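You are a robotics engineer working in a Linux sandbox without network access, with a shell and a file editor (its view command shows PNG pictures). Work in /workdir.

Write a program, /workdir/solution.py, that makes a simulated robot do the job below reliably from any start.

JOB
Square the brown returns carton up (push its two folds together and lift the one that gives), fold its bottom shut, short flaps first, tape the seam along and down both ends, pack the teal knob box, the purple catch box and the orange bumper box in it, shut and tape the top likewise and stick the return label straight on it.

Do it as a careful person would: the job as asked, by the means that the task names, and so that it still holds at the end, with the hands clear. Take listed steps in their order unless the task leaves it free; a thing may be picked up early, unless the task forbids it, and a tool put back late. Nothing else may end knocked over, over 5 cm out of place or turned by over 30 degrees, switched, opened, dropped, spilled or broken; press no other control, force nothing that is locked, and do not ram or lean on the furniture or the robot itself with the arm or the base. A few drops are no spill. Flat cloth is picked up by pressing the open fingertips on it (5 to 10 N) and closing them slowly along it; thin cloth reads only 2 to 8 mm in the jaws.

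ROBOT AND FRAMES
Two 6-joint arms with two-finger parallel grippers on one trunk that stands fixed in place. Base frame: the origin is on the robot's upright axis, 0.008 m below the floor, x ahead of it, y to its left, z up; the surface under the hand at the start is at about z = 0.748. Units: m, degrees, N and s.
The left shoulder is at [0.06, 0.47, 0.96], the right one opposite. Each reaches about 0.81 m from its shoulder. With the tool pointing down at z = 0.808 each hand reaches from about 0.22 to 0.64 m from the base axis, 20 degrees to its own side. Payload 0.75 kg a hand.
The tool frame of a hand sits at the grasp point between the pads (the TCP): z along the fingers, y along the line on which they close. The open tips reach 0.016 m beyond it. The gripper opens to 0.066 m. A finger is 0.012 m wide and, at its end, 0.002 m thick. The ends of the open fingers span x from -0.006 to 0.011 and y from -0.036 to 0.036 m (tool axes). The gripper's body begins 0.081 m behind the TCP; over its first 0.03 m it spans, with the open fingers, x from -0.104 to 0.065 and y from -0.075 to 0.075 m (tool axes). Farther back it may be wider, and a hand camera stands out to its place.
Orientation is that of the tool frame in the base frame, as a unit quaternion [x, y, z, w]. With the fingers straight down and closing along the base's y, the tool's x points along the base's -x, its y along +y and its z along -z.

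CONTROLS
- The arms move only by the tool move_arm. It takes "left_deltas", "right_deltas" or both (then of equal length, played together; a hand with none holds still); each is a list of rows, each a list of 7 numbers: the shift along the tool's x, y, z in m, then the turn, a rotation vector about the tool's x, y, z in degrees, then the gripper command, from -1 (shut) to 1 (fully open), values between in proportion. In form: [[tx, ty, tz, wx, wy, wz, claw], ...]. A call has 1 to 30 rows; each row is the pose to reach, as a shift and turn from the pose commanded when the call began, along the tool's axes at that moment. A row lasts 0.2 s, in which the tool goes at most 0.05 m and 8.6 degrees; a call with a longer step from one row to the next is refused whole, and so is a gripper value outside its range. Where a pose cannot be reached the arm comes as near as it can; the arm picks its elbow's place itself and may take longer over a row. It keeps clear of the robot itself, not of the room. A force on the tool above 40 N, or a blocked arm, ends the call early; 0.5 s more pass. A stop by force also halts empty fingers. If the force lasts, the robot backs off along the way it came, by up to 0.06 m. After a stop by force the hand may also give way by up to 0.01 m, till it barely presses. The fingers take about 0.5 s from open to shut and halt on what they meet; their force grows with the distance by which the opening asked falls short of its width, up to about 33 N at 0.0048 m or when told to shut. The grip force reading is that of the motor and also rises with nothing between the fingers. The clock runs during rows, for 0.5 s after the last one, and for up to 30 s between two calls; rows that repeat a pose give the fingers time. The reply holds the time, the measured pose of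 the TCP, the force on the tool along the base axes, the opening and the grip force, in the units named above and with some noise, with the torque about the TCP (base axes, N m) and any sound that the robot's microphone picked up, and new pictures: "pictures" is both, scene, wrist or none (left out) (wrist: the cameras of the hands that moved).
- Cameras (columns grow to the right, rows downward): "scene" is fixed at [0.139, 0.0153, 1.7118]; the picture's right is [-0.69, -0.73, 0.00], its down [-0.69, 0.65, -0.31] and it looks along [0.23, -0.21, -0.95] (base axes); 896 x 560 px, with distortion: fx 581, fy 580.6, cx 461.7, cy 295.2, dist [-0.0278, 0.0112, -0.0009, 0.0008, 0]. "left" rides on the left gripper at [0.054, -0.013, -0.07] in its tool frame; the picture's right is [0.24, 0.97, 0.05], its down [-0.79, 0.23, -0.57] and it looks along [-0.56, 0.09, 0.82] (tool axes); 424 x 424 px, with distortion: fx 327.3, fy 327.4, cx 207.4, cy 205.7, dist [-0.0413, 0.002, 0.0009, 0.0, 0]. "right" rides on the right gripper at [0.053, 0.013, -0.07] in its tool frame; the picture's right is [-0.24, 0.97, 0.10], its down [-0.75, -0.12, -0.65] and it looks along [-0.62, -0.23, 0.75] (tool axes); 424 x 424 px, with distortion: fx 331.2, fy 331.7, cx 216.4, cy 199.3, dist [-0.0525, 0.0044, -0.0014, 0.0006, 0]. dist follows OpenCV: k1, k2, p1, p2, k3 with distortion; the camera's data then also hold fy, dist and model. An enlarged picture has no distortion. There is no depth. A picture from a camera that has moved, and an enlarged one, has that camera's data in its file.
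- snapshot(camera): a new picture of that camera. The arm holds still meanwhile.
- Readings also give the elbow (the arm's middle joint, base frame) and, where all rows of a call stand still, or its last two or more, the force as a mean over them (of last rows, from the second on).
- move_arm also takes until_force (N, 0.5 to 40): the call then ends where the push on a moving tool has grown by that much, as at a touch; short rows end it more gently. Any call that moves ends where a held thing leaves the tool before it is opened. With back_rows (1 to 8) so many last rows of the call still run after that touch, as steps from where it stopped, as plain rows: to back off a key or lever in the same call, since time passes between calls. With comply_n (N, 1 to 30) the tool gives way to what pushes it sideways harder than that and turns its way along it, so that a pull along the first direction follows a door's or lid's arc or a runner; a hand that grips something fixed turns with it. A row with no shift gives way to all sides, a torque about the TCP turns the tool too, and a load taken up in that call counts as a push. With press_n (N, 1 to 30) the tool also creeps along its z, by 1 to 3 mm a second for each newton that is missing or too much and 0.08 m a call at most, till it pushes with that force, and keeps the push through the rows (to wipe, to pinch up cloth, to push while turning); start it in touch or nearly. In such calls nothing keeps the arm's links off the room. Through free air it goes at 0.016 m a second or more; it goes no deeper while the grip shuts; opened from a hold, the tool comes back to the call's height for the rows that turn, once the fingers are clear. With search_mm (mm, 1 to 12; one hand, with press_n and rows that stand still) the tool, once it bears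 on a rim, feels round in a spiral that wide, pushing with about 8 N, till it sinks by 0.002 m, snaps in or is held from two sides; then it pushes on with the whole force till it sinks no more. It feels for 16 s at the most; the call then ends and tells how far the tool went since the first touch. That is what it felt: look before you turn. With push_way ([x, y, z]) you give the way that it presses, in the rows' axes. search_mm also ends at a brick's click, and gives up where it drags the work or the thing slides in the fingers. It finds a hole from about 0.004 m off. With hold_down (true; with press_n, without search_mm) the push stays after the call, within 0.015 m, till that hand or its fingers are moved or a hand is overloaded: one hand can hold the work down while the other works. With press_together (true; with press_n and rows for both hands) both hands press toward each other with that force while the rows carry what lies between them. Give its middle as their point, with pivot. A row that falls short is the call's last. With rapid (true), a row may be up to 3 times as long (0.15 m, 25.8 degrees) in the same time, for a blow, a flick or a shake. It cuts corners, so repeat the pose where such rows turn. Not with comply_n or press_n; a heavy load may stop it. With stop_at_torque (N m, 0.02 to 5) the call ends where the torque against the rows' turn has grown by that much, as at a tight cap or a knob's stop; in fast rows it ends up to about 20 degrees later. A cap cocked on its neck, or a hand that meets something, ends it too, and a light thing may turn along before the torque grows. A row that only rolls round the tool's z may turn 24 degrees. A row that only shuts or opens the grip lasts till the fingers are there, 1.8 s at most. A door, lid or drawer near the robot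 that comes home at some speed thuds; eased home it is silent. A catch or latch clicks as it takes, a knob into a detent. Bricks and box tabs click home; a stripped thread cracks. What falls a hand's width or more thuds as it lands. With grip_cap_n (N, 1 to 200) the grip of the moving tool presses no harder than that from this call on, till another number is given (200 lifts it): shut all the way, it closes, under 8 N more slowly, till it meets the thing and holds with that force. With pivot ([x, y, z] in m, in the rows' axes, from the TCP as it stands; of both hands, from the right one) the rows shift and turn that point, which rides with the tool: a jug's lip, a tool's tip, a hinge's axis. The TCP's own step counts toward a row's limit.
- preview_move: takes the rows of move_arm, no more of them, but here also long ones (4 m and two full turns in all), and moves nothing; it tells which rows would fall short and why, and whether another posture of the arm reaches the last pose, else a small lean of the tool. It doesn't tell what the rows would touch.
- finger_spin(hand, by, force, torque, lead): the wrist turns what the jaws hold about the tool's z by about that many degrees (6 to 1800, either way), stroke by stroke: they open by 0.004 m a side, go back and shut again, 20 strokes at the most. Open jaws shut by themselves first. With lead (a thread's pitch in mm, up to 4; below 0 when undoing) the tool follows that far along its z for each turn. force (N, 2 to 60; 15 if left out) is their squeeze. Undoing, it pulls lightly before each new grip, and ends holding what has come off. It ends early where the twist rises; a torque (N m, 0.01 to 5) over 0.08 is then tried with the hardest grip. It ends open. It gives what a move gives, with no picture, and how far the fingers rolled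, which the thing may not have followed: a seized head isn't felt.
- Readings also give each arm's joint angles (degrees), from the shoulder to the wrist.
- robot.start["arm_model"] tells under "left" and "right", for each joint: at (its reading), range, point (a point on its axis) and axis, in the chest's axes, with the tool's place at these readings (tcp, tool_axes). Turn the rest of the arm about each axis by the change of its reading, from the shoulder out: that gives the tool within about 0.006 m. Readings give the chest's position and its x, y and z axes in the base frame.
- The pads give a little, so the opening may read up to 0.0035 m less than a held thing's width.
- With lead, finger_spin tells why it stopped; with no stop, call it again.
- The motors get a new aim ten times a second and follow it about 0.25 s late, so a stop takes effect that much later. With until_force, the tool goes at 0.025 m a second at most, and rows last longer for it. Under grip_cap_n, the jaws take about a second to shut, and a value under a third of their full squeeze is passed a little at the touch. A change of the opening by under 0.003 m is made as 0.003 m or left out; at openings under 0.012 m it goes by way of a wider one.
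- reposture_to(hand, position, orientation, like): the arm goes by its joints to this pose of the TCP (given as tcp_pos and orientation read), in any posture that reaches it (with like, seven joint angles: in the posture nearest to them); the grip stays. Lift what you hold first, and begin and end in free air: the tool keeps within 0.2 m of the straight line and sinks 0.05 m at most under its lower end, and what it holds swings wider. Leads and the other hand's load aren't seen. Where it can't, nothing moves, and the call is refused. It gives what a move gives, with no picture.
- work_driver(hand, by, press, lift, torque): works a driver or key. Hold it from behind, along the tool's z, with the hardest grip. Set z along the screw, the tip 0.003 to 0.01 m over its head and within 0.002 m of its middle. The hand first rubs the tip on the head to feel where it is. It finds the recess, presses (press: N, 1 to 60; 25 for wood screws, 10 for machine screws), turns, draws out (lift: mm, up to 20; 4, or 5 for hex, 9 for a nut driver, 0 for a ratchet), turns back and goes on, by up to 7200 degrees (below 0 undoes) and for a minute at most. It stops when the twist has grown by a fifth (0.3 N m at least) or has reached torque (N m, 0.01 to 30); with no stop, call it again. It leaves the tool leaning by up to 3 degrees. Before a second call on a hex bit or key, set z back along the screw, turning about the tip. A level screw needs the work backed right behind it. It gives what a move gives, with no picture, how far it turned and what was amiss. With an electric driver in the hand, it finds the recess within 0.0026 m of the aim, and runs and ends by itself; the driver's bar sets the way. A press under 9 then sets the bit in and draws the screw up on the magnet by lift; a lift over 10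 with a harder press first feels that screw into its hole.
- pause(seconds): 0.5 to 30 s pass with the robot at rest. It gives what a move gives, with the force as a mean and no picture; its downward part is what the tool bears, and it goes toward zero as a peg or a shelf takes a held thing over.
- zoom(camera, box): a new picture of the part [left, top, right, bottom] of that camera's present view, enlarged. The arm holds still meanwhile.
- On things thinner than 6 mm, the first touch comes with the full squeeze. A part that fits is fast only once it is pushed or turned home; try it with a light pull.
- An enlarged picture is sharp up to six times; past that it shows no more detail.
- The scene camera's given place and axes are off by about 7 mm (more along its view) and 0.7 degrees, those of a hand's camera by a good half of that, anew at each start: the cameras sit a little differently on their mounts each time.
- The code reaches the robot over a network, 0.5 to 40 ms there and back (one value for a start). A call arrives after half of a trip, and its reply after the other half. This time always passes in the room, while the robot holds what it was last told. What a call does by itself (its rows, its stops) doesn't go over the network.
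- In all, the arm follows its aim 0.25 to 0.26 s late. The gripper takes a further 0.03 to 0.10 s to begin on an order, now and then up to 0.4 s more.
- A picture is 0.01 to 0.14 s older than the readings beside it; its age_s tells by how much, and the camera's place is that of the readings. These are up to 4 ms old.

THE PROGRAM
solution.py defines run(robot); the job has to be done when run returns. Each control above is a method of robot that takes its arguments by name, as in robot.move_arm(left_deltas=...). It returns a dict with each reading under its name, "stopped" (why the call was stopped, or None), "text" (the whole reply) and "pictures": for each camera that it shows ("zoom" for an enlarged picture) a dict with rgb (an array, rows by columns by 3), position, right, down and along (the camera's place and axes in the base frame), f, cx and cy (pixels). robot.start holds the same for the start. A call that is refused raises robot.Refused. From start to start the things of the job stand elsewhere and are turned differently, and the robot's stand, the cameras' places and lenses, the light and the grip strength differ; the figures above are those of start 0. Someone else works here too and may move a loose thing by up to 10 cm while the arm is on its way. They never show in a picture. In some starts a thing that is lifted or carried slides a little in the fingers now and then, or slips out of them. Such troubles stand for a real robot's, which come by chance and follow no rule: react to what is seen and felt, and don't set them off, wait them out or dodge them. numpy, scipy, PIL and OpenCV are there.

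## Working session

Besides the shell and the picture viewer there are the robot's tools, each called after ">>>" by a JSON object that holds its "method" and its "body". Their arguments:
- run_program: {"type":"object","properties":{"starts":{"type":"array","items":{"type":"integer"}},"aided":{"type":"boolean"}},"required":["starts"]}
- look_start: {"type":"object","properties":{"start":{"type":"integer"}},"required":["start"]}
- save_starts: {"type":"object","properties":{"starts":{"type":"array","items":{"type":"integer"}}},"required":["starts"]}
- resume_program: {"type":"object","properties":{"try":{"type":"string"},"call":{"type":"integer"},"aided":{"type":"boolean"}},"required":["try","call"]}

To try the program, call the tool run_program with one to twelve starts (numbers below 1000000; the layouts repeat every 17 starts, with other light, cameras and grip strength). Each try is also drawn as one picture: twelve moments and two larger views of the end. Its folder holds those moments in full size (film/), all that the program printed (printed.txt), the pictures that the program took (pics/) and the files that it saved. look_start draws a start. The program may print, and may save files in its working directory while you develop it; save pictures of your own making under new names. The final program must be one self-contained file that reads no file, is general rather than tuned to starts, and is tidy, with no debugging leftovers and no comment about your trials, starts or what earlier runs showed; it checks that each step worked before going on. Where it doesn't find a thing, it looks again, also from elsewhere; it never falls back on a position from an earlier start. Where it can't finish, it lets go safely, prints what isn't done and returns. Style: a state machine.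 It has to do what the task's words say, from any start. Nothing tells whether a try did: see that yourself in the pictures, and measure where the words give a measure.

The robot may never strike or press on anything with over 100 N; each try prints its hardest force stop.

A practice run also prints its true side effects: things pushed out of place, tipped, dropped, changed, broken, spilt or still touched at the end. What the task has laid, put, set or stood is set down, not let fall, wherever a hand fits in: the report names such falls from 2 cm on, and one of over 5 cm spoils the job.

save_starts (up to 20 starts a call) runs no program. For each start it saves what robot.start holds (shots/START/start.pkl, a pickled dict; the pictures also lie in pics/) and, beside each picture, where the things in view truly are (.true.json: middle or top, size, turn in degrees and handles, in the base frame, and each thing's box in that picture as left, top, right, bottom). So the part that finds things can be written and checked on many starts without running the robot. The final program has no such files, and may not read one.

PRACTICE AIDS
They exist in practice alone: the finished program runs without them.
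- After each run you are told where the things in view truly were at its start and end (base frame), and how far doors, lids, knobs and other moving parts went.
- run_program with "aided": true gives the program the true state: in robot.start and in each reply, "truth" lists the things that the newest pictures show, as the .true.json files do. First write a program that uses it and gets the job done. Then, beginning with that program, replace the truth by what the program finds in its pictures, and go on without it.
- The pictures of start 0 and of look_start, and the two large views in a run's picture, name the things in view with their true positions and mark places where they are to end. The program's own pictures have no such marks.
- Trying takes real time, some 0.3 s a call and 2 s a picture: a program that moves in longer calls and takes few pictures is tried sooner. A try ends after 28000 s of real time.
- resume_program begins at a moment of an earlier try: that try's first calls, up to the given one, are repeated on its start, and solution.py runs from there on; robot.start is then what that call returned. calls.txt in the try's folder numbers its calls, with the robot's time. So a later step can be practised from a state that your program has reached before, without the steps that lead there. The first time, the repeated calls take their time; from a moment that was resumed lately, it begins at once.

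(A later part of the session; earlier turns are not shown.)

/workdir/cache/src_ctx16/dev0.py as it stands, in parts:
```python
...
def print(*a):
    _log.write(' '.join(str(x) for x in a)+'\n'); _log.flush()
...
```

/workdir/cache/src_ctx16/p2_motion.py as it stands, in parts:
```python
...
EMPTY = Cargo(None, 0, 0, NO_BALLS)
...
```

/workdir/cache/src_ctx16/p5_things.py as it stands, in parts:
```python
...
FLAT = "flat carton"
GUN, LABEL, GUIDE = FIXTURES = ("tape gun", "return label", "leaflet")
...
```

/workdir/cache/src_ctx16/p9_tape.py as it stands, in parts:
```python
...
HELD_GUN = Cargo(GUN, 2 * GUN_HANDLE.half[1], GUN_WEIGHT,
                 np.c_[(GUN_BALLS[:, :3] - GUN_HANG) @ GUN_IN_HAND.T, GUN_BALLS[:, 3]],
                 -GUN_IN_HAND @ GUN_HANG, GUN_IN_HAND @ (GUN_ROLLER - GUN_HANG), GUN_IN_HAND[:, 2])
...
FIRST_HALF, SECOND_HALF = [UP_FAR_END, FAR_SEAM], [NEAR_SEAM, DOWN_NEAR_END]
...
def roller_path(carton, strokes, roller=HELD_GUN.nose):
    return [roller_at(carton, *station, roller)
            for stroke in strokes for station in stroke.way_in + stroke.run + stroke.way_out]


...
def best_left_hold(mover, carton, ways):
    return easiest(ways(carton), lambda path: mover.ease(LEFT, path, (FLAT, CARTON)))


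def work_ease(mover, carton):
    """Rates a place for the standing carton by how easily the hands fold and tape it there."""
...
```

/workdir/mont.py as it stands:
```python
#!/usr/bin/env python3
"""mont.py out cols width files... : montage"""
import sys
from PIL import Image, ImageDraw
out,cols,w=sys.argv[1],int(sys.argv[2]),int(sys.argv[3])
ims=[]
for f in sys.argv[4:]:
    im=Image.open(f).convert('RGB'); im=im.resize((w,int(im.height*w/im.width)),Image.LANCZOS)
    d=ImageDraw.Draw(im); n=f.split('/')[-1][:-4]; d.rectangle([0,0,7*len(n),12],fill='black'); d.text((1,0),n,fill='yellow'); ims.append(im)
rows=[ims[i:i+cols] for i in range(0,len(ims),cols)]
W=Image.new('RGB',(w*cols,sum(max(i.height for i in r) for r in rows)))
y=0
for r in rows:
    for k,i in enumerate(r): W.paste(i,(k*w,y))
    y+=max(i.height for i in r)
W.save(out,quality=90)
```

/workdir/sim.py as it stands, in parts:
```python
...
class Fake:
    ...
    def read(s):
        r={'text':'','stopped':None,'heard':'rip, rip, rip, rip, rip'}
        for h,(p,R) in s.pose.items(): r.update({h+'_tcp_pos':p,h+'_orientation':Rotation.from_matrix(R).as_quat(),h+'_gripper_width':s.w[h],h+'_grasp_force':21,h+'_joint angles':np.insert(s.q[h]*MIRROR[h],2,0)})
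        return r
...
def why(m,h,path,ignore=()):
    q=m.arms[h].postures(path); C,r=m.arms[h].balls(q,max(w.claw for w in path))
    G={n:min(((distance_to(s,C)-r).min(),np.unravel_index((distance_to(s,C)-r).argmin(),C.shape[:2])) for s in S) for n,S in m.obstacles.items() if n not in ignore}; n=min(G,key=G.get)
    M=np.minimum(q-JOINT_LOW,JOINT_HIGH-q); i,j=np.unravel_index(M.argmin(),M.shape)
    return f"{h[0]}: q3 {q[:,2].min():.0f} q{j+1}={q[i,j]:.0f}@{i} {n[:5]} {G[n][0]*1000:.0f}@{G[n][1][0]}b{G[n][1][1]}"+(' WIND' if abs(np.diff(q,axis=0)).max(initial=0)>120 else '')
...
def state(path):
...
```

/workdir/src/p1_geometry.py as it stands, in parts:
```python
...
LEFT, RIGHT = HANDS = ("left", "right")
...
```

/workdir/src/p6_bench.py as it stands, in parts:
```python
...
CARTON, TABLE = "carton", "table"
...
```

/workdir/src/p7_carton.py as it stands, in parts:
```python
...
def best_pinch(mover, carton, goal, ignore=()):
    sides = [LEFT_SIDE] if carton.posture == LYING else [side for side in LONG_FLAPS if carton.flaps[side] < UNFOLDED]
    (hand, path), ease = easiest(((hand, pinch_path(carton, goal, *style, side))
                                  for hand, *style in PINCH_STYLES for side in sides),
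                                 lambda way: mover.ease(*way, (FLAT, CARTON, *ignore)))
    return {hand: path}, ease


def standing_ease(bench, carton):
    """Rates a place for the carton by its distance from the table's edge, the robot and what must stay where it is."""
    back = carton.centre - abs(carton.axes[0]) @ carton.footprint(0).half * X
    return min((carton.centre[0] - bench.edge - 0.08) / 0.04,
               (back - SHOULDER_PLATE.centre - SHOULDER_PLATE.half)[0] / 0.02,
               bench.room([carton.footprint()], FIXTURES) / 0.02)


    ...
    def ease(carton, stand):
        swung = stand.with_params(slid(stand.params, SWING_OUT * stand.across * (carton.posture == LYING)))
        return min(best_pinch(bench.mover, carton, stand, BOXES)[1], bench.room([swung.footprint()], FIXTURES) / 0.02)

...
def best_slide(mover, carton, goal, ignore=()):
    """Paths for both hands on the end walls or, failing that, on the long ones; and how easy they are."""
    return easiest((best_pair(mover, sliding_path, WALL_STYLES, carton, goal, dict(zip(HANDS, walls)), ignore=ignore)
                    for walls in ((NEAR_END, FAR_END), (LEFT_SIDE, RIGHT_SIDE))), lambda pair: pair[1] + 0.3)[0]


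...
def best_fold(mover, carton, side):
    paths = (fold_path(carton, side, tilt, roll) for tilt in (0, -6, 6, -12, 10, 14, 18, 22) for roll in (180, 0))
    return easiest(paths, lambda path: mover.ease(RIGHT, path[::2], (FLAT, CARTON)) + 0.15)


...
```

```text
truly, at the start (base frame, m): teal knob box middle [0.402, 0.041, 0.764], turned 4.0 degrees; brown returns carton inside top [0.488, -0.126, 0.825], turned -105.0 degrees; purple catch box middle [0.544, 0.079, 0.763], turned -51.0 degrees; orange bumper box middle [0.406, 0.161, 0.761], turned -22.0 degrees; return label middle [0.656, 0.113, 0.822], turned -89.0 degrees; brown returns carton back bottom flap middle [0.406, -0.259, 0.758], turned to 0.0 degrees (shut 90.0, open 0.0); brown returns carton front bottom flap middle [0.445, -0.114, 0.748], turned to 0.0 degrees (shut 90.0, open 0.0); brown returns carton left bottom flap middle [0.458, -0.081, 0.755], turned to 0.0 degrees (shut 90.0, open 0.0); brown returns carton back wall middle [0.492, -0.282, 0.758], turned to 178.0 degrees (shut 90.0, open 0.0); brown returns carton left wall middle [0.54, -0.103, 0.755], turned to 2.0 degrees (shut 90.0, open 0.0); brown returns carton back top flap middle [0.577, -0.305, 0.758], turned to 0.0 degrees (shut 90.0, open 0.0); brown returns carton front top flap middle [0.617, -0.16, 0.748], turned to 0.0 degrees (shut 90.0, open 0.0); brown returns carton left top flap middle [0.622, -0.125, 0.755], turned to 0.0 degrees (shut 90.0, open 0.0); door panel middle [0.396, 0.278, 0.762], turned -9.0 degrees; red tape gun middle [0.555, -0.502, 0.776], turned 8.0 degrees
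truly, at the end (base frame, m): brown returns carton middle [0.489, -0.102, 0.799], turned -43.0 degrees; return label middle [0.457, -0.134, 0.851], turned -134.0 degrees; locking bar middle [0.367, 0.644, 0.756], turned -90.0 degrees; door panel middle [0.396, 0.278, 0.762], turned -9.0 degrees; plain stile middle [0.507, 0.386, 0.757], turned -177.0 degrees; red tape gun middle [0.556, -0.496, 0.776], turned 8.0 degrees; brown returns carton back wall middle [0.388, -0.218, 0.799], turned to 91.8 degrees (shut 90.0, open 0.0); brown returns carton back top flap middle [0.414, -0.19, 0.849], turned to 90.4 degrees (shut 90.0, open 0.0); door panel middle [0.546, 0.284, 0.762], turned 4.0 degrees
truly, parts that move: brown returns carton back bottom flap turns from 90 (shut) to 0 (open) degrees: 0 at the start, -3.9 to 90.4 on the way, 90 at the end; brown returns carton front bottom flap turns from 90 (shut) to 0 (open) degrees: 0 at the start, -2.4 to 90.5 on the way, 90 at the end; brown returns carton left bottom flap turns from 90 (shut) to 0 (open) degrees: 0 at the start, 0 to 164.8 on the way, 89.7 at the end; brown returns carton back wall turns from 90 (shut) to 0 (open) degrees: 178 at the start, 45 to 178 on the way, 91.8 at the end; brown returns carton left wall turns from 90 (shut) to 0 (open) degrees: 2 at the start, 2 to 135 on the way, 88.2 at the end; brown returns carton back top flap turns from 90 (shut) to 0 (open) degrees: 0 at the start, -2.5 to 90.5 on the way, 90.4 at the end; brown returns carton front top flap turns from 90 (shut) to 0 (open) degrees: 0 at the start, -4.9 to 90.5 on the way, 90.3 at the end; brown returns carton left top flap turns from 90 (shut) to 0 (open) degrees: 0 at the start, -1 to 163.5 on the way, 92.7 at the end

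start 611: the program ran to its end; ended at 1577 s after 833 calls; force stops 0; side effects: none; picture: runs/101_start611/film.png
truly, at the start (base frame, m): brown returns carton middle [0.386, -0.131, 0.734], turned -92.0 degrees; teal knob box middle [0.36, 0.196, 0.751], turned -174.0 degrees; brown returns carton inside top [0.341, -0.129, 0.81], turned -92.0 degrees; purple catch box middle [0.487, 0.065, 0.75], turned -75.0 degrees; orange bumper box middle [0.358, 0.101, 0.748], turned -2.0 degrees; return label middle [0.621, 0.108, 0.807], turned -99.0 degrees; brown returns carton left wall middle [0.387, -0.095, 0.74], turned to 2.0 degrees (shut 90.0, open 0.0); brown returns carton back wall middle [0.382, -0.28, 0.743], turned to 178.0 degrees (shut 90.0, open 0.0); brown returns carton front bottom flap middle [0.297, -0.128, 0.734], turned to 0.0 degrees (shut 90.0, open 0.0); brown returns carton left bottom flap middle [0.302, -0.093, 0.74], turned to 0.0 degrees (shut 90.0, open 0.0); brown returns carton front top flap middle [0.475, -0.133, 0.734], turned to 0.0 degrees (shut 90.0, open 0.0); brown returns carton left top flap middle [0.472, -0.098, 0.74], turned to 0.0 degrees (shut 90.0, open 0.0); brown returns carton back bottom flap middle [0.293, -0.278, 0.743], turned to 0.0 degrees (shut 90.0, open 0.0); brown returns carton back top flap middle [0.47, -0.283, 0.743], turned to 0.0 degrees (shut 90.0, open 0.0); brown returns carton right wall middle [0.381, -0.316, 0.736], turned to 2.0 degrees (shut 90.0, open 0.0); door panel middle [0.386, 0.292, 0.747], turned -2.0 degrees
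truly, at the end (base frame, m): brown returns carton middle [0.427, -0.105, 0.784], turned -35.0 degrees; return label middle [0.396, -0.142, 0.838], turned -127.0 degrees; locking bar middle [0.374, 0.612, 0.742], turned -87.0 degrees; door panel middle [0.386, 0.292, 0.747], turned -2.0 degrees; plain stile middle [0.5, 0.387, 0.741], turned 178.0 degrees; door panel middle [0.556, 0.287, 0.747], turned -14.0 degrees
truly, parts that move: brown returns carton left wall turns from 90 (shut) to 0 (open) degrees: 2 at the start, 2 to 135 on the way, 89.1 at the end; brown returns carton back wall turns from 90 (shut) to 0 (open) degrees: 178 at the start, 45 to 178 on the way, 90.9 at the end; brown returns carton front bottom flap turns from 90 (shut) to 0 (open) degrees: 0 at the start, 0 to 90.6 on the way, 90 at the end; brown returns carton left bottom flap turns from 90 (shut) to 0 (open) degrees: 0 at the start, 0 to 161 on the way, 89.7 at the end; brown returns carton front top flap turns from 90 (shut) to 0 (open) degrees: 0 at the start, 0 to 90.5 on the way, 89.4 at the end; brown returns carton left top flap turns from 90 (shut) to 0 (open) degrees: 0 at the start, -4.8 to 155.8 on the way, 89.9 at the end; brown returns carton back bottom flap turns from 90 (shut) to 0 (open) degrees: 0 at the start, -6.8 to 90.5 on the way, 90 at the end; brown returns carton back top flap turns from 90 (shut) to 0 (open) degrees: 0 at the start, -2.6 to 90.5 on the way, 90.2 at the end

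start 612: the program ran to its end; ended at 1182 s after 612 calls; force stops 0; side effects: none; picture: runs/101_start612/film.png
truly, at the start (base frame, m): brown returns carton middle [0.357, -0.201, 0.75], turned -76.0 degrees; teal knob box middle [0.276, 0.021, 0.766], turned 25.0 degrees; brown returns carton inside top [0.313, -0.212, 0.826], turned -76.0 degrees; purple catch box middle [0.389, 0.064, 0.765], turned 85.0 degrees; orange bumper box middle [0.256, 0.129, 0.763], turned 48.0 degrees; return label middle [0.53, 0.081, 0.823], turned -108.0 degrees; brown returns carton back wall middle [0.393, -0.346, 0.759], turned to 178.0 degrees (shut 90.0, open 0.0); brown returns carton back top flap middle [0.479, -0.325, 0.759], turned to 0.0 degrees (shut 90.0, open 0.0); brown returns carton back bottom flap middle [0.307, -0.368, 0.759], turned to 0.0 degrees (shut 90.0, open 0.0); brown returns carton front top flap middle [0.443, -0.179, 0.75], turned to 0.0 degrees (shut 90.0, open 0.0); carton leaflet middle [0.675, -0.238, 0.88], turned -84.0 degrees; brown returns carton left wall middle [0.348, -0.167, 0.756], turned to 2.0 degrees (shut 90.0, open 0.0); brown returns carton left top flap middle [0.43, -0.146, 0.756], turned to 0.0 degrees (shut 90.0, open 0.0); brown returns carton front bottom flap middle [0.27, -0.223, 0.75], turned to 0.0 degrees (shut 90.0, open 0.0); red tape gun middle [0.535, -0.559, 0.777], turned 21.0 degrees; door panel middle [0.26, 0.218, 0.763], turned 4.0 degrees
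truly, at the end (base frame, m): brown returns carton middle [0.411, -0.133, 0.8], turned -39.0 degrees; return label middle [0.38, -0.168, 0.853], turned -131.0 degrees; brown returns carton back top flap middle [0.341, -0.225, 0.851], turned to 90.4 degrees (shut 90.0, open 0.0); brown returns carton back wall middle [0.317, -0.255, 0.8], turned to 91.4 degrees (shut 90.0, open 0.0); plain stile middle [0.362, 0.326, 0.757], turned -176.0 degrees; brown returns carton right top flap middle [0.421, -0.241, 0.844], turned to 94.5 degrees (shut 90.0, open 0.0); brown returns carton right wall middle [0.451, -0.264, 0.8], turned to 88.6 degrees (shut 90.0, open 0.0); door panel middle [0.26, 0.218, 0.763], turned 4.0 degrees; brown returns carton left top flap middle [0.307, -0.147, 0.846], turned to 91.3 degrees (shut 90.0, open 0.0); brown returns carton front top flap middle [0.387, -0.162, 0.851], turned to 90.3 degrees (shut 90.0, open 0.0); door panel middle [0.395, 0.228, 0.763], turned 4.0 degrees; red tape gun middle [0.532, -0.556, 0.777], turned 20.0 degrees; brown returns carton left wall middle [0.277, -0.124, 0.8], turned to 88.6 degrees (shut 90.0, open 0.0); door leaflet middle [0.621, 0.592, 0.88], turned -86.0 degrees
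truly, parts that move: brown returns carton back wall turns from 90 (shut) to 0 (open) degrees: 178 at the start, 45 to 178 on the way, 91.4 at the end; brown returns carton back top flap turns from 90 (shut) to 0 (open) degrees: 0 at the start, -3 to 90.5 on the way, 90.4 at the end; brown returns carton back bottom flap turns from 90 (shut) to 0 (open) degrees: 0 at the start, -6 to 90.5 on the way, 90 at the end; brown returns carton front top flap turns from 90 (shut) to 0 (open) degrees: 0 at the start, -2.5 to 90.7 on the way, 90.3 at the end; brown returns carton left wall turns from 90 (shut) to 0 (open) degrees: 2 at the start, 2 to 135 on the way, 88.6 at the end; brown returns carton left top flap turns from 90 (shut) to 0 (open) degrees: 0 at the start, -0.7 to 159.1 on the way, 91.3 at the end; brown returns carton front bottom flap turns from 90 (shut) to 0 (open) degrees: 0 at the start, -0.3 to 90.4 on the way, 90 at the end; brown returns carton left bottom flap turns from 90 (shut) to 0 (open) degrees: 0 at the start, 0 to 156.7 on the way, 89.7 at the end
```

```bash
cd /workdir && ./FAILS 101 | cut -c1-900; for d in runs/101_*; do awk '/STATE OVERFOLD/{f=1} f&&/carton \(/{print; exit}' $d/log.txt | grep -o "LW=[0-9]*"; done | tr '\n' ' '
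```

```text
523 [67 132] FAIL pop_open<open_up ('the carton has not opened');[230 444] FAIL crease_short ('a short flap has sprung back');[341 770] FAIL set_in_place ('the carton does not come to stand where it should');[352 781] FAIL set_in_place ('the carton does not come to stand where it should');[363 791] FAIL set_in_place ('the carton does not come to stand where it should');[374 802] FAIL set_in_place ('the carton does not come to stand where it should');[385 812] FAIL set_in_place ('the carton does not come to stand where it should');[396 822] FAIL set_in_place ('the carton does not come to stand where it should');[407 833] FAIL set_in_place ('the carton does not come to stand where it should');[418 843] FAIL set_in_place ('the carton does not come to stand where it should');[429 854] FAIL set_in_place ('the carton does not come to stand where it should');[440 864] FAIL set_in_place ('the ca
605 [37 92] FAIL travel<shift_box<set_aside<clear_boxes<make_room (' row 12 (left hand): the held thing left the tool; the c;[400 803] FAIL pick_box<pack_box<pack ('the fingers have come down on the purple catch box');[573 1127] FAIL go<lift<lift_gun<take_gun (' row 7 (right hand): the held thing left the tool; the commanded pose is now;[714 1405] TODO [];
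610 [273 571] FAIL go<lift<pick_box<shift_box<set_aside<clear_boxes<set_in_place (' row 5 (right hand): the held thing left ;[616 1204] FAIL check_tape ('some tape is missing');[703 1389] TODO [];
611 [307 594] FAIL check_tape ('some tape is missing');[746 1389] FAIL check_tape ('some tape is missing');[833 1577] TODO [];
612 [612 1182] TODO [];
617 [411 786] FAIL go<shift<set_box_down<pack_box<pack (' row 5 (right hand): the held thing left the tool; the commanded po;[509 952] FAIL go<crease_flap<crease_short (' row 19 (right hand): the force on the tool passed its limit at 43 N (the r;[526 982] FAIL go<crease_flap<crease_short (' row 19 (right hand): the force on the tool passed its limit at 40 N (the r;[723 1375] TODO [];
620 [186 366] FAIL crease_short ('a short flap has sprung back');[439 856] FAIL pick_box<pack_box<pack ('the fingers have come down on the purple catch box');[533 1032] FAIL go<crease_flap<crease_short (' row 19 (right hand): the held thing left the tool; the commanded pose is ;[730 1376] FAIL check_tape ('some tape is missing');[818 1569] TODO [];
622 [181 384] FAIL crease_short ('a short flap has sprung back');[541 1055] FAIL crease_short ('a short flap has sprung back');[712 1393] TODO [];
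623 [654 1268] TODO [];
625 [648 1267] TODO [];
626 [284 532] FAIL check_tape ('some tape is missing');[417 784] FAIL go<lift<pick_box<shift_box<pack_box<pack (' row 5 (left hand): the held thing left the tool; the commande;[437 820] FAIL travel<shift_box<pack_box<pack (' row 7 (left hand): the held thing left the tool; the commanded pose is ;[743 1393] TODO [];
627 [371 725] FAIL travel<approach<pack_box<pack (' row 7 (right hand): the held thing left the tool; the commanded pose is ;[384 744] FAIL travel<approach<pick_box<pack_box<pack (' row 11 (right hand): the force on the tool passed its limit at ;[398 766] FAIL travel<approach<pick_box<pack_box<pack (' row 12 (right hand): the force on the tool passed its limit at ;[412 788] FAIL travel<approach<pick_box<pack_box<pack (' row 11 (right hand): the force on the tool passed its limit at ;[440 823] FAIL look<approach<pick_box<pack_box<pack ('the purple catch box was not found');[467 858] FAIL look<approach<pick_box<pack_box<pack ('the purple catch box was not found');[494 892] FAIL look<approach<pick_box<pack_box<pack ('the purple catch box was not found');[521 926] FAIL look<approach<pick_box<pack_box<pack ('the purple catch box was not found');[548 960] FAIL look<approach<pick_box<pack_box<p
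LW=92 LW=93 LW=93 LW=93 LW=93 LW=93 LW=92 LW=93 LW=93 LW=93 LW=93 
```

```bash
cd /workdir && sed -n '/^\[23[0-9] /,/^\[342 /p' runs/101_start523/log.txt | cut -c1-160 | grep -v "!!" | head -90
```

```text
[230 444] carton (0.444 -0.163 -41 0.737 89 95 -1.272 65 -0.890) 0.331 | LB=64 LW=88 RB=92 [0.39, -0.22, 0.864] y-40.0 t90
[230 444] FAIL crease_short Setback('a short flap has sprung back')
[231 444] T | LB=64 LW=88 RB=92 [0.39, -0.22, 0.864] y-40.0 t90
[231 444] PRINT Setback in CREASE_SHORT: a short flap has sprung back
[231 444] ==== STATE RECOVER
[241 454] carton (0.444 -0.163 -41 0.737 88 94 -1.136 66 -0.855) 0.34 | LB=64 LW=88 RB=92 [0.39, -0.22, 0.864] y-40.0 t90
[241 454] ==== STATE SET_IN_PLACE
[241 454] ==== STATE CREASE_SHORT
[245 465] carton (0.443 -0.163 -40 0.737 86 96 -1.732 64 -1.115) 0.255 | LB=64 LW=88 RB=92 [0.39, -0.22, 0.864] y-40.0 t90
[249 474] T [0,1,-2] [0,0,0] | LB=165 LW=91 RB=92 [0.398, -0.224, 0.864] y-39.0 t90
[255 483] carton (0.442 -0.156 -39 0.737 91 95 -1.366 94 -0.833) 0.34 | LB=94 LW=91 RB=92 [0.393, -0.218, 0.864] y-38.0 t90
[255 483] ==== STATE SET_IN_PLACE
[255 483] ==== STATE FOLD_LONG
[259 491] carton (0.441 -0.157 -38 0.737 91 96 -1.886 91 -0.561) 0.324 | LB=94 LW=91 RB=92 [0.393, -0.218, 0.864] y-38.0 t90
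[260 494]   hover (0.001 0.000 0.005) -1
[262 497] T [2,-2,-2] [1,0,4] | LB=94 LW=91 RB=92 [0.393, -0.218, 0.864] y-38.0 t90
[264 499] T [2,-2,-2] [1,0,5] | FB=30 FT=-3 LB=94 LW=91 RB=92 [0.396, -0.215, 0.864] y-38.0 t90
[266 502] T [2,-2,-2] [2,0,9] | FB=90 LB=94 LW=91 RB=94 [0.393, -0.219, 0.864] y-38.0 t90
[271 509] carton (0.443 -0.156 -39 0.737 92 95 -1.353 93 47) 0.325 | FB=46 LB=94 LW=91 RB=93 [0.394, -0.218, 0.864] y-38.0 t90
[271 509] ==== STATE SET_IN_PLACE
[271 509] pinch 0.0693
[271 509] spot (0.420 -0.155 -50) 0.297
[275 542] carton (0.443 -0.156 -38 0.737 92 97 -1.645 91 46) 0.365 | FB=46 LB=94 LW=91 RB=93 [0.394, -0.218, 0.864] y-38.0 t90
[285 563] carton (0.420 -0.156 -51 0.737 90 96 -0.242 94 48) 0.332 | FB=46 LB=93 LW=90 RB=93 [0.359, -0.204, 0.864] y-51.0 t90
[285 563] ==== STATE SET_IN_PLACE
[285 563] pinch -0.03
[285 563] spot (0.420 -0.155 -50) 0.189
[289 596] carton (0.420 -0.156 -50 0.737 91 98 0.071 92 46) 0.319 | FB=46 LB=93 LW=90 RB=93 [0.359, -0.204, 0.864] y-51.0 t90
[299 613] carton (0.422 -0.153 -51 0.737 90 95 0.404 93 46) 0.329 | FB=46 FT=2 LB=93 LW=89 RB=93 [0.361, -0.202, 0.864] y-50.0 t90
[299 613] ==== STATE SET_IN_PLACE
[299 613] pinch -0.0595
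[299 613] spot (0.420 -0.155 -50) 0.242
[303 646] carton (0.422 -0.153 -50 0.737 90 97 0.257 92 46) 0.323 | FB=46 FT=2 LB=93 LW=89 RB=93 [0.361, -0.202, 0.864] y-50.0 t90
[313 663] carton (0.420 -0.154 -51 0.737 90 95 0.129 94 47) 0.32 | FB=46 LB=93 LW=89 RB=93 [0.358, -0.203, 0.864] y-50.0 t90
[313 663] ==== STATE SET_IN_PLACE
[313 663] pinch -0.0407
[313 663] spot (0.420 -0.155 -50) 0.272
[317 696] carton (0.420 -0.154 -50 0.737 90 97 0.234 92 46) 0.336 | FB=46 LB=93 LW=89 RB=93 [0.358, -0.203, 0.864] y-50.0 t90
[327 714] carton (0.419 -0.156 -50 0.737 89 95 0.049 94 46) 0.326 | FB=46 LB=93 LW=89 RB=93 [0.357, -0.204, 0.864] y-50.0 t90
[327 714] ==== STATE SET_IN_PLACE
[327 714] pinch -0.0728
[327 714] spot (0.420 -0.155 -50) 0.202
[331 750] carton (0.419 -0.156 -50 0.737 90 98 0.530 92 46) 0.364 | FB=46 LB=93 LW=89 RB=93 [0.357, -0.204, 0.864] y-50.0 t90
[341 770] carton (0.420 -0.153 -50 0.737 89 96 -0.094 93 47) 0.332 | FB=46 LB=93 LW=89 RB=93 [0.358, -0.201, 0.864] y-50.0 t90
[341 770] ==== STATE SET_IN_PLACE
[341 770] FAIL set_in_place Setback('the carton does not come to stand where it should')
[342 770] T | FB=46 LB=93 LW=89 RB=93 [0.358, -0.201, 0.864] y-50.0 t90
```

```bash
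cd /workdir && sed -n '/^\[3[3-9][0-9] /,/^\[441 /p' runs/101_start627/log.txt | cut -c1-170 | head -60; cat PIC
```

```text
[336 657] carton (0.378 -0.169 -36 0.731 92 -1.561 0.313 0.866 -0.216) 0.302 | BB=90 [0.422, -0.1, 0.786] y-35.0 t90
[336 657] ==== STATE SET_IN_PLACE
[336 657] ==== STATE PACK
[340 666] find teal knob box (0.252 -0.546 -67 0.731 1.046) 0.77 | [0.258, -0.541, 0.752] -66.0
[342 670]   astride (0.002 0.004 -0.002)
[347 678] carton (0.378 -0.168 -36 0.731 91 -2 2 1.703 -1.224) 0.27 | BB=90 [0.422, -0.1, 0.786] y-35.0 t90
[350 684] carton (0.377 -0.169 -37 0.731 91 -0.637 4 1.630 -2) 0.306 | BB=90 FB=90 LB=90 LW=88 [0.422, -0.1, 0.786] y-35.0 t90
[354 690] carton (0.377 -0.169 -37 0.731 91 -2 1.765 2 -0.420) 0.272 | BB=90 FB=90 LB=90 LW=88 RB=91 [0.422, -0.1, 0.786] y-35.0 t90
[356 694] T [-1,-1,1] [3,3,5] | BB=90 FB=90 LB=90 LW=88 RB=91 [0.422, -0.1, 0.786] y-35.0 t90
[359 700] ==== STATE PACK
[363 708] find purple catch box (0.266 -0.370 126 0.731 1.051) 0.7 | [0.27, -0.365, 0.751] 126.0
[365 712]   astride (0.001 0.005 0.002)
[370 720] carton (0.378 -0.169 -37 0.731 91 -2 0.901 1.150 -0.491) 0.278 | BB=90 LB=90 LW=88 RB=90 [0.423, -0.1, 0.786] y-35.0 t90
[371 725]   !! {'stopped': 'stopped in row 7 (right hand): the held thing left the tool; the commanded pose is now the measured one', 'stopped in row 7 (right hand)': 'th
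[371 725] FAIL travel<approach<pack_box<pack Setback('the move was stopped: stopped in row 7 (right hand): the held thing left the tool; the commanded pose is now the mea
[372 725] T | BB=90 LW=88 RB=90 [0.423, -0.099, 0.786] y-35.0 t90
[372 725] PRINT Setback in PACK: the move was stopped: stopped in row 7 (right hand): the held thing left the tool; the commanded pose is now the measured one
[372 725] ==== STATE RECOVER
[382 734] carton (0.380 -0.168 -36 0.731 91 -1.565 -0.024 1.179 -0.560) 0.284 | BB=90 [0.423, -0.099, 0.786] y-35.0 t90
[382 734] ==== STATE SET_IN_PLACE
[382 734] ==== STATE PACK
[384 744]   !! {'stopped': 'stopped in row 11 (right hand): the force on the tool passed its limit at 40 N (the readings are from after the stop); the commanded pose is n
[384 744] FAIL travel<approach<pick_box<pack_box<pack Setback('the move was stopped: stopped in row 11 (right hand): the force on the tool passed its limit at 40 N (the r
[385 744] T | BB=90 FB=90 LB=90 RB=90 [0.424, -0.096, 0.786] y-33.0 t90
[385 744] PRINT Setback in PACK: the move was stopped: stopped in row 11 (right hand): the force on the tool passed its limit at 40 N (the readings are from after the sto
[385 744] ==== STATE RECOVER
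[396 756] carton (0.383 -0.167 -34 0.731 92 -0.892 0.063 0.693 -0.205) 0.293 | BB=90 [0.424, -0.096, 0.786] y-33.0 t90
[396 756] ==== STATE SET_IN_PLACE
[396 756] ==== STATE PACK
[398 766]   !! {'stopped': 'stopped in row 12 (right hand): the force on the tool passed its limit at 40 N (the readings are from after the stop); the commanded pose is n
[398 766] FAIL travel<approach<pick_box<pack_box<pack Setback('the move was stopped: stopped in row 12 (right hand): the force on the tool passed its limit at 40 N (the r
[399 766] T | BB=90 FB=90 LB=90 RB=90 [0.424, -0.095, 0.786] y-33.0 t90
[399 766] PRINT Setback in PACK: the move was stopped: stopped in row 12 (right hand): the force on the tool passed its limit at 40 N (the readings are from after the sto
[399 766] ==== STATE RECOVER
[410 778] carton (0.384 -0.166 -34 0.731 92 -0.949 -0.161 0.604 -0.129) 0.284 | BB=90 [0.424, -0.094, 0.786] y-33.0 t90
[410 778] ==== STATE SET_IN_PLACE
[410 778] ==== STATE PACK
[412 788]   !! {'stopped': 'stopped in row 11 (right hand): the force on the tool passed its limit at 40 N (the readings are from after the stop); the commanded pose is n
[412 788] FAIL travel<approach<pick_box<pack_box<pack Setback('the move was stopped: stopped in row 11 (right hand): the force on the tool passed its limit at 40 N (the r
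[413 788] T | BB=90 FB=90 LB=90 RB=90 [0.425, -0.085, 0.786] y-30.0 t90
[413 788] PRINT Setback in PACK: the move was stopped: stopped in row 11 (right hand): the force on the tool passed its limit at 40 N (the readings are from after the sto
[413 788] ==== STATE RECOVER
[424 800] carton (0.387 -0.158 -31 0.731 91 -1.740 -0.080 0.957 -0.027) 0.286 | [0.425, -0.085, 0.786] y-30.0 t90
[424 800] ==== STATE SET_IN_PLACE
[424 800] ==== STATE PACK
[428 810] find purple catch box (0.421 -0.296 95 0.731 1.051) 0.304 | [0.426, -0.288, 0.785] 62.0
[432 816] find purple catch box (0.442 -0.274 63 0.731 1.051) 0.159 | [0.426, -0.288, 0.785] -118.0
[436 819] find purple catch box (0.442 -0.275 63 0.731 1.051) 0.173 | [0.426, -0.288, 0.785] -118.0
[440 823] find purple catch box (0.453 -0.305 158 0.731 1.051) 0.145 | [0.426, -0.288, 0.785] -118.0
[440 823] FAIL look<approach<pick_box<pack_box<pack Setback('the purple catch box was not found')
[441 823] T | BB=90 FB=90 LB=90 LW=88 [0.425, -0.081, 0.786] y-28.0 t90
#!/usr/bin/env python3
# PIC run call... : paths of the pictures taken by these calls
import sys,glob
r=glob.glob('/workdir/runs/'+sys.argv[1].replace('_','_start'))[0]
pics=[p for p in sorted(glob.glob(r+'/pics/*.png'),key=lambda p:int(p.split('/')[-1].split('_')[0])) if '/000_' not in p]
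calls=[int(l.split()[0]) for l in open(r+'/calls.txt') if l.split()[3] in('snapshot','zoom')]
print(*[pics[calls.index(int(c))] for c in sys.argv[2:]])
```

```bash
cd /workdir && sed -n '1,/^class Thing/p' src/p5*.py; sed -n '/^def things_of_the_job/,$p' src/p5*.py | head -40; python3 ed.py colour_patches plan_view
```

```text
# ---------------------------------------------------------------- the things of the job
# A thing's parameters begin with x, y, yaw and the height of what it rests on.

BOARD = 0.0035
HALF_LENGTH, HALF_WIDTH, HALF_HEIGHT = 0.11, 0.075, 0.0507  # of the carton, between its creases
FLAP = 0.075
FOLD_HEIGHT = 0.0087  # of the flat carton's upper crease

LABEL_HALF, LABEL_HEIGHT = vec(0.057, 0.038, 0.0002), 0.075
FEEDER = Slab(vec(0.0295, 0, 0.0372), np.eye(3), vec(0.0545, 0.06, 0.0372))  # from under the label's middle
LEAFLET = Slab(turn(1, -62) @ vec(0.1485, 0, -0.001), turn(1, -62), vec(0.1485, 0.21, 0.001))  # from its foot

# The tape gun's frame: x runs to its nose and z along its roller.
GUN_HALF_THICKNESS = 0.029
GUN_HANDLE = Slab(vec(-0.093, -0.017, 0), np.eye(3), vec(0.06, 0.011, 0.015))
GUN_ROLL, GUN_ROLLER = vec(0.036, 0.009, 0), vec(0.141, -0.051, 0)
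ROLL_RADIUS, ROLLER_RADIUS = 0.054, 0.012


def pose_of(params):
    return params[[0, 1, 3]], turn(2, params[2])


def flat_shape():
    """The flat carton, from the middle of its lower long wall."""
    left, slit, right = -HALF_LENGTH, 2 * HALF_WIDTH - HALF_LENGTH, 2 * HALF_WIDTH + HALF_LENGTH
    low, high, edge = 2 * BOARD, FOLD_HEIGHT + BOARD, HALF_HEIGHT + FLAP
    lines = [((left, -HALF_HEIGHT, low), (left, HALF_HEIGHT, low), 10), ((right, -edge, high), (right, edge, high), 22)]
    for side in (-1, 1):
        lines += [((slit, side * edge, high), (right, side * edge, high), 18),
                  ((left, side * edge, BOARD), (slit, side * edge, BOARD), 10),
                  ((left, side * HALF_HEIGHT, BOARD), (left, side * edge, BOARD), 6),
                  ((slit, side * HALF_HEIGHT, high), (slit, side * edge, high), 10),
                  ((slit - BOARD, side * HALF_HEIGHT, high), (slit - BOARD, side * edge, high), 10)]
    body = Slab(vec(HALF_WIDTH, 0, 0), np.eye(3), vec(HALF_WIDTH + HALF_LENGTH, edge, BOARD))
    return assemble([line_outline(vec(*a), vec(*b), n) for a, b, n in lines] + [solid(body)])


def feeder_shape():
    label = Slab(LABEL_HEIGHT * Z, np.eye(3), LABEL_HALF)
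    return assemble([sheet_outline(label, (20, 14)), slab_outline(FEEDER, (8, 8, 5))])


def gun_shape():
    parts = [slab_outline(GUN_HANDLE, (16, 3, 4))]
    for side in (-Z, Z):
        parts += [ring_outline(GUN_ROLL + 0.024 * side, ROLL_RADIUS, 36),
                  ring_outline(GUN_ROLL + 0.0255 * side, 0.038, 28),
                  ring_outline(GUN_ROLLER + 0.026 * side, ROLLER_RADIUS, 16)]
    for centre, radius, half in ((GUN_ROLL, ROLL_RADIUS, 0.024), (GUN_ROLLER, ROLLER_RADIUS, 0.026)):
        parts += [solid(Slab(centre, turn(2, angle), vec(0.96 * radius, 0.255 * radius, half)))
                  for angle in range(0, 180, 30)]
    return assemble(parts)


GUN_SHAPE = gun_shape()


def rigid(shape):
    return lambda params: assemble([shape], *pose_of(params))


def scaled_box(size):
    """The model of a small box, whose fifth parameter scales its usual size."""
    return lambda params: assemble([slab_outline(Slab(size * params[4] / 2 * Z, np.eye(3), size * params[4] / 2),
                                                 (8, 5, 3))], *pose_of(params))


def tint(rgb, hue):
    """From 0 to 1, how strongly pixels have a hue, given by its middle and width."""
    hsv = cv2.cvtColor(rgb.astype(np.float32), cv2.COLOR_RGB2HSV)
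    return np.exp(-(wrap(hsv[..., 0] - hue[0]) / hue[1]) ** 4) * hsv[..., 1] ** 3 * (hsv[..., 2] > 40)


def colour_patches(rgb, hue, allowed):
    """Masks round the middles of the clearest box-sized patches of a hue."""
    colour = cv2.morphologyEx(tint(rgb, hue) * allowed, cv2.MORPH_CLOSE, np.ones((15, 15)))
    colour = cv2.GaussianBlur(colour, None, 8) - cv2.GaussianBlur(colour, None, 16)
    peaks = np.argsort(-colour * (colour == cv2.dilate(colour, np.ones((21, 21)))), axis=None)[:8]
    rows, columns = np.indices(colour.shape)
    return [np.hypot(rows - row, columns - column) < 7 for row, column in zip(*np.unravel_index(peaks, colour.shape))]


class Thing:
def things_of_the_job():
    return {thing.name: thing for thing in (
        Thing(FLAT, rigid(flat_shape()), 0.008, np.arange(-135, -44, 1.2), enough=0.22, stray=0.14),
        Thing(GUN, rigid(assemble([GUN_SHAPE], GUN_HALF_THICKNESS * Z)), 0.052, range(-90, 91, 2), enough=0.26),
        Thing(LABEL, rigid(feeder_shape()), LABEL_HEIGHT, range(-60, 61, 3), enough=0.35, stray=0.14),
        Thing(GUIDE, rigid(sheet_outline(LEAFLET, (12, 40))), 0.002, np.arange(-25, 26, 1.2), enough=0.24,
              least_x=0.45),
        Thing(TEAL, scaled_box(vec(0.09, 0.052, 0.036)), 0.036, range(0, 180, 5), (178, 24)),
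        Thing(PURPLE, scaled_box(vec(0.1, 0.05, 0.034)), 0.034, range(0, 180, 5), (278, 36)),
        Thing(ORANGE, scaled_box(vec(0.08, 0.045, 0.03)), 0.03, range(0, 180, 5), (27, 18)))}


def table_height(points):
    """The height under which most features lie on the table, the flat carton or the label."""
    heights = np.arange(0.72, 0.765, 0.0005)
    counts = [np.exp(-((points[:, 2] - level - heights[:, None]) / 0.002) ** 2).sum(1)
              for level in (0, FOLD_HEIGHT + BOARD, LABEL_HEIGHT)]
    return heights[np.sqrt(counts).sum(0).argmax()]


def table_edge(views, table, slabs):
    """The x of the table's near edge ahead of the right arm: the farthest strong line across."""
    plan = plan_view(views, table)
    tone = cv2.GaussianBlur(np.log(plan.rgb.astype(np.float32) + 25), None, 1.5)
    shown = cv2.erode(plan.rgb.max(2), np.ones((15, 15)))
    contrasts = []
    for slant in np.arange(-0.2, 0.2, 0.01):
        lines = level_grid((0.16, -0.5), (0.42, 0.3), table, 0.004)
        lines[..., 0] += slant * (lines[..., 1] + 0.15)
        bare = (sample(shown, plan.project(lines)) > 0) & np.all([distance_to(s, lines) > 0.02 for s in slabs], axis=0)
        step = sample(tone, plan.project(lines + 0.004 * X)) - sample(tone, plan.project(lines - 0.004 * X))
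        contrasts.append((np.minimum(np.linalg.norm(step, axis=2), 0.6) * bare).sum(1) / (bare.sum(1) + 30))
    contrast = np.max(contrasts, axis=0)
    return 0.16 + 0.004 * np.flatnonzero(contrast >= 0.75 * contrast.max())[-1]


def colour_patches(rgb, hue, allowed):
    """Masks round the middles of the clearest box-sized patches of a hue."""
    colour = cv2.morphologyEx(tint(rgb, hue) * allowed, cv2.MORPH_CLOSE, np.ones((15, 15)))
    colour = cv2.GaussianBlur(colour, None, 8) - cv2.GaussianBlur(colour, None, 16)
    peaks = np.argsort(-colour * (colour == cv2.dilate(colour, np.ones((21, 21)))), axis=None)[:8]
    rows, columns = np.indices(colour.shape)
    return [np.hypot(rows - row, columns - column) < 7 for row, column in zip(*np.unravel_index(peaks, colour.shape))]

def plan_view(views, height):
    """The table from far above, blended from the views; what lies at `height` comes out sharp."""
    step, far = 0.006, 100.0
    grid = level_grid(PLAN_LOW, PLAN_HIGH, height, step)
    total, weights = 0, 1e-3
    for view in views:
        rays = view.place - grid
        detail = view.focal[0] * rays[..., 2] / (rays ** 2).sum(2)
        inside = cv2.blur(cv2.erode(view.sees(grid).astype(np.float32), np.ones((7, 7))), (7, 7))
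        pixels, weight = (cv2.resize(coarse, None, fx=4, fy=4) for coarse in (view.project(grid), inside * detail))
        total, weights = total + sample(view.rgb, pixels) * weight[..., None], weights + weight[..., None]
    return View(dict(rgb=total / weights, f=4 * far / step, cx=1.5, cy=1.5, position=(*PLAN_LOW, height + far),
                     right=Y, down=X, along=-Z))
```

```bash
cd /workdir && ls runs/101_start627/look_*purple* ; python3 mont.py v/a.jpg 3 400 $(./PIC 101_627 372 385 430)
```

```text
runs/101_start627/look_275_purple.pkl
runs/101_start627/look_286_purple.pkl
runs/101_start627/look_363_purple.pkl
runs/101_start627/look_428_purple.pkl
runs/101_start627/look_432_purple.pkl
runs/101_start627/look_436_purple.pkl
runs/101_start627/look_440_purple.pkl
runs/101_start627/look_455_purple.pkl
runs/101_start627/look_459_purple.pkl
runs/101_start627/look_463_purple.pkl
runs/101_start627/look_467_purple.pkl
runs/101_start627/look_482_purple.pkl
runs/101_start627/look_486_purple.pkl
runs/101_start627/look_490_purple.pkl
runs/101_start627/look_494_purple.pkl
runs/101_start627/look_509_purple.pkl
runs/101_start627/look_513_purple.pkl
runs/101_start627/look_517_purple.pkl
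runs/101_start627/look_521_purple.pkl
runs/101_start627/look_536_purple.pkl
runs/101_start627/look_540_purple.pkl
runs/101_start627/look_544_purple.pkl
runs/101_start627/look_548_purple.pkl
runs/101_start627/look_563_purple.pkl
runs/101_start627/look_567_purple.pkl
runs/101_start627/look_571_purple.pkl
runs/101_start627/look_575_purple.pkl
```

View /workdir/v/a.jpg

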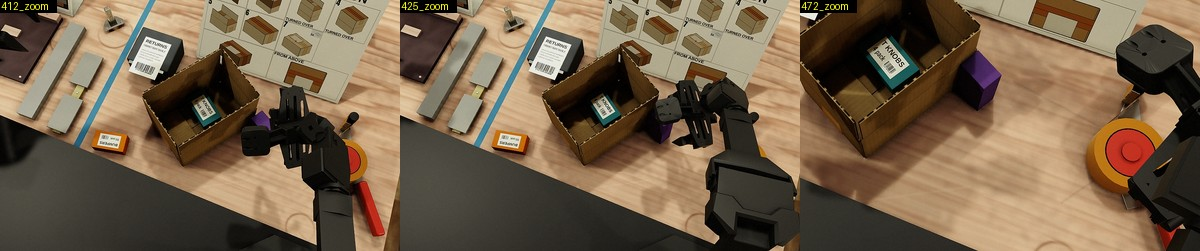

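```bash
cd /workdir && sed -n '/^\[39[0-9] /,/^\[545 /p' runs/101_start617/log.txt | grep -v "STATE\|PRINT\|!!" | cut -c1-150 | awk 'NR<14 || /FAIL|T \[/' | head -40; cat > exp/t_523c.py <<'EOF'
exec(open('/workdir/sim.py').read())
job=state('runs/101_start523/state_271.pkl'); b=job.bench; m=b.mover; c=job.carton
print(c.params, job.spot.params, b.edge)
for k in (c,job.spot):
    print(standing_ease(b,k), work_ease(m,k), [round(best_left_hold(m,k,w)[1],2) for w in (flap_holds,side_holds)], [round(best_fold(m,k,s)[1],2) for s in SIDES])
    m.arms[RIGHT].cargo=HELD_GUN; print([(m.ease(RIGHT, roller_path(k, half), (CARTON, GUN, *BOXES)), why(m,RIGHT,roller_path(k, half), (CARTON, GUN, *BOXES))) for half in (FIRST_HALF, SECOND_HALF)]); m.arms[RIGHT].cargo=EMPTY
P,e=best_pinch(m,c,job.spot,BOXES); print(e,[why(m,h,p,(FLAT,CARTON,*BOXES)) for h,p in P.items()]); print(best_slide(m,c,job.spot)[1])
EOF
python3 - < exp/t_523c.py; grep "spot\|pinch" runs/101_start523/log.txt | head -8; sed -n '/^\[1[3-9][0-9] /,/^\[230 /p' runs/101_start523/log.txt | grep "carton (" | cut -c1-50
```

```text
[390 750] find purple catch box (0.450 0.019 57 0.739 1.067) 0.484 | [0.451, 0.015, 0.753] 57.0
[392 755]   astride (-0.000 -0.000 -0.002)
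[397 763] carton (0.374 -0.169 -36 0.739 92 1.475 2 8 1.820) 0.236 | FB=90 LB=90 LT=10 LW=88 RB=90 [0.417, -0.109, 0.787] y-36.0 t90
[400 769] carton (0.374 -0.169 -35 0.739 90 7 2 9 0.036) 0.265 | BB=90 FB=90 LT=10 LW=88 RB=90 [0.417, -0.109, 0.787] y-36.0 t90
[404 774] carton (0.374 -0.169 -36 0.739 91 2 1.967 9 -0.465) 0.273 | BB=90 FB=90 LB=90 LT=10 LW=88 RB=90 [0.417, -0.109, 0.787] y-36.0 t90
[406 779] T [-1,-2,-1] [4,5,11] | BB=90 FB=90 LB=90 LW=88 RB=90 [0.412, -0.108, 0.787] y-37.0 t90
[411 786] FAIL go<shift<set_box_down<pack_box<pack Setback('the move was stopped: stopped in row 5 (right hand): the held thing left the tool; the com
[412 786] T | BB=90 FB=90 LB=90 LT=3 LW=88 RB=90 [0.413, -0.107, 0.787] y-38.0 t90
[423 797] carton (0.369 -0.166 -37 0.739 91 2 2 4 -3) 0.303 | BB=90 LB=90 LT=6 LW=88 RB=90 [0.413, -0.107, 0.787] y-38.0 t90
[427 803] find purple catch box (0.347 -0.133 52 0.753 1.067) 0.211 | [0.328, -0.121, 0.769] 51.0
[431 806] find purple catch box (0.347 -0.133 52 0.753 1.067) 0.22 | [0.328, -0.121, 0.769] 51.0
[435 808] find purple catch box (0.347 -0.134 52 0.753 1.067) 0.187 | [0.328, -0.121, 0.769] 51.0
[439 819] find orange bumper box (0.331 0.086 61 0.739 1.072) 0.578 | [0.331, 0.08, 0.751] 60.0
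[455 847] T [-1,0,1] [1,1,0] | BB=90 FB=90 LB=90 LT=6 LW=88 RB=90 [0.413, -0.107, 0.787] y-38.0 t90
[465 867] T [-1,2,0] [1,-2,-1] | BB=90 FB=90 LB=90 LT=6 RB=90 [0.413, -0.107, 0.787] y-38.0 t90
[467 869] T [-1,2,0] [1,-3,0] | BB=90 FB=90 LT=6 LW=88 RB=90 RT=32 [0.413, -0.107, 0.787] y-38.0 t90
[469 872] T [-1,2,0] [-3,1,-2] | BB=90 FB=90 LB=90 LT=6 RB=90 RT=99 [0.413, -0.107, 0.787] y-38.0 t90
[482 898] T [-1,1,-1] [5,-3,2] | BB=90 FB=90 LB=90 LW=88 RB=90 RT=163 [0.412, -0.106, 0.787] y-38.0 t90
[495 924] T [2,2,1] [1,-2,-1] | BB=90 FB=90 LB=90 LT=9 LW=88 RT=95 [0.412, -0.106, 0.787] y-38.0 t90
[497 926] T [2,2,1] [1,-2,-5] | BB=90 FB=90 LB=90 LT=41 LW=88 RT=95 [0.412, -0.106, 0.787] y-38.0 t90
[499 930] T [2,2,1] [-1,-1,-1] | BB=90 FB=90 LB=90 LT=99 LW=88 RT=95 [0.412, -0.106, 0.787] y-38.0 t90
[509 952] FAIL go<crease_flap<crease_short Setback('the move was stopped: stopped in row 19 (right hand): the force on the tool passed its limit at 43
[526 982] FAIL go<crease_flap<crease_short Setback('the move was stopped: stopped in row 19 (right hand): the force on the tool passed its limit at 40
[546 1019] T [-1,1,-1] [8,5,23] | BB=90 FB=90 LB=90 LT=120 LW=88 RB=90 RT=95 [0.416, -0.094, 0.787] y-42.0 t90
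[561 1046] T [-3,-1,0] [-3,3,1] | BB=90 FB=90 LB=90 LT=72 RB=90 RT=95 [0.413, -0.1, 0.788] y-40.0 t90
[563 1048] T [-5,-1,-1] [-3,1,0] | BB=90 FB=90 LB=90 LT=72 RB=90 RT=95 [0.411, -0.106, 0.787] y-38.0 t90
[577 1073] T [2,1,1] [0,-2,-2] | BB=90 FB=90 LB=90 LT=107 LW=88 RB=90 RT=95 [0.411, -0.106, 0.788] y-38.0 t90
[579 1075] T [2,1,1] [-1,-3,-2] | BB=90 BT=30 FB=90 LB=90 LT=107 LW=88 RT=95 [0.411, -0.106, 0.787] y-38.0 t90
[581 1079] T [2,1,1] [2,-1,3] | BB=90 BT=91 FB=90 LB=90 LT=107 LW=88 RT=98 [0.411, -0.106, 0.787] y-38.0 t90
[594 1103] T [-1,-2,-2] [0,1,0] | BT=46 FB=90 LB=90 LT=85 LW=88 RB=90 RT=95 [0.411, -0.106, 0.787] y-38.0 t90
[596 1105] T [-1,-2,-2] [1,1,6] | BT=46 FB=90 FT=22 LB=90 LT=86 LW=88 RB=90 RT=95 [0.407, -0.115, 0.787] y-40.0 t90
[598 1109] T [-1,-2,-2] [-1,-2,5] | BB=90 BT=46 FB=90 FT=90 LB=90 LT=90 LW=89 RT=95 [0.414, -0.105, 0.787] y-38.0 t90
[625 1160] T [-4,2,-1] [-4,1,1] ROL [126,2,-50] d [23,-1,0] lean2 t89 w23.1 g33 | BB=90 BT=90 FB=90 FT=90 LB=90 LT=90 LW=89 RT=95 [0.414, -0.105, 0.78
[627 1164] T [-4,2,-1] [-4,1,-3] ROL [126,5,-6] d [24,1,0] lean4 t89 w23.3 g33 | BB=90 BT=90 FB=90 FT=90 LB=90 LT=90 LW=89 RT=95 [0.414, -0.105, 0.787
[635 1172] T [-3,2,-1] [-1,0,-2] ROL [103,3,12] d [6,4,2] lean10 t90 w21.8 g32 | BB=90 BT=90 FB=90 FT=90 LB=90 LT=91 LW=89 RT=95 [0.414, -0.105, 0.787
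[637 1178] T [-3,2,-1] [0,-4,-3] ROL [35,-3,12] d [5,1,2] lean10 t90 w21.8 g33 | BB=90 BT=90 FB=90 FT=90 LB=90 LT=92 LW=89 RT=95 [0.414, -0.105, 0.787
[650 1204] T [0,1,-4] [-3,2,-3] ROL [30,0,12] d [6,-4,7] lean42 t89 w22.0 g32 | BB=90 BT=90 FB=90 FT=90 LB=90 LT=90 LW=89 RT=95 [0.414, -0.105, 0.787]
[653 1217] T [0,1,-4] [0,0,-7] ROL [-100,-7,11] d [13,-9,15] lean56 t89 w22.7 g33 | BB=90 BT=90 FB=90 FT=90 LB=90 LT=90 LW=89 RT=95 [0.414, -0.106, 0.
[670 1238] T [2,1,-4] [2,-5,5] ROL [-125,-5,-15] d [-14,-6,-14] lean57 t89 w23.1 g33 | BB=90 BT=90 FB=90 FT=90 LB=90 LT=90 LW=89 RT=95 [0.416, -0.104,
[672 1242] T [2,1,-4] [1,-4,5] ROL [-124,-4,-57] d [-13,-7,-16] lean57 t88 w23.3 g33 | BB=90 BT=90 FB=90 FT=90 LB=90 LT=90 LW=89 RT=95 [0.416, -0.104,
[  0.443  -0.156 -38.622   0.737  91.876  95.374  -1.353  93.436  46.659] [  0.435  -0.17  -41.34    0.737  90.      0.      0.      0.      0.   ] 0.326588527595698
0.9059652604802962 0.32551516538295666 [np.float64(0.82), np.float64(0.98)] [np.float64(0.49), np.float64(0.33), 1.15, 1.15]
[(1, 'r: q3 76 q6=151@9 table 112@1b28'), (1, 'r: q3 86 q5=-71@4 table 105@7b28')]
0.7102868101075525 0.6642663304274731 [np.float64(0.7), np.float64(0.95)] [np.float64(0.66), np.float64(0.69), 1.15, 1.15]
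[(1, 'r: q3 82 q6=154@9 table 112@1b28'), (1, 'r: q3 85 q5=-74@4 table 105@7b28')]
0.06926220816283528 ['l: q3 49 q3=49@10 shoul 116@12b29']
0.6542954627537872
[28 44] spot (0.435 -0.155 -40) 0.53
[80 146] spot (0.435 -0.155 -40) 0.61
[141 261] spot (0.435 -0.170 -41) 0.61
[141 261] pinch -0.951
[141 261] spot (0.435 -0.170 -80) 0.61
[156 303] pinch 1
[271 509] pinch 0.0693
[271 509] spot (0.420 -0.155 -50) 0.297
[141 261] carton (0.425 -0.128 -98 0.737 92 0 0 0 
[145 281] carton (0.425 -0.128 -98 0.737 92 0 0 0 
[156 303] carton (0.431 -0.158 -81 0.737 85 -0.623
[160 315] carton (0.431 -0.158 -81 0.737 86 -1.837
[170 332] carton (0.437 -0.170 -41 0.737 85 -0.231
[174 343] carton (0.437 -0.170 -41 0.737 85 0.673 
[186 361] carton (0.441 -0.168 -42 0.737 88 52 -0.
[190 369] carton (0.440 -0.168 -41 0.737 88 51 -2 
[200 388] carton (0.447 -0.170 -42 0.737 88 95 -1.
[204 398] carton (0.447 -0.172 -41 0.737 87 96 -1.
[216 416] carton (0.447 -0.170 -42 0.737 88 96 -1.
[220 425] carton (0.448 -0.169 -42 0.737 87 98 -1.
[230 444] carton (0.444 -0.163 -41 0.737 89 95 -1.
```

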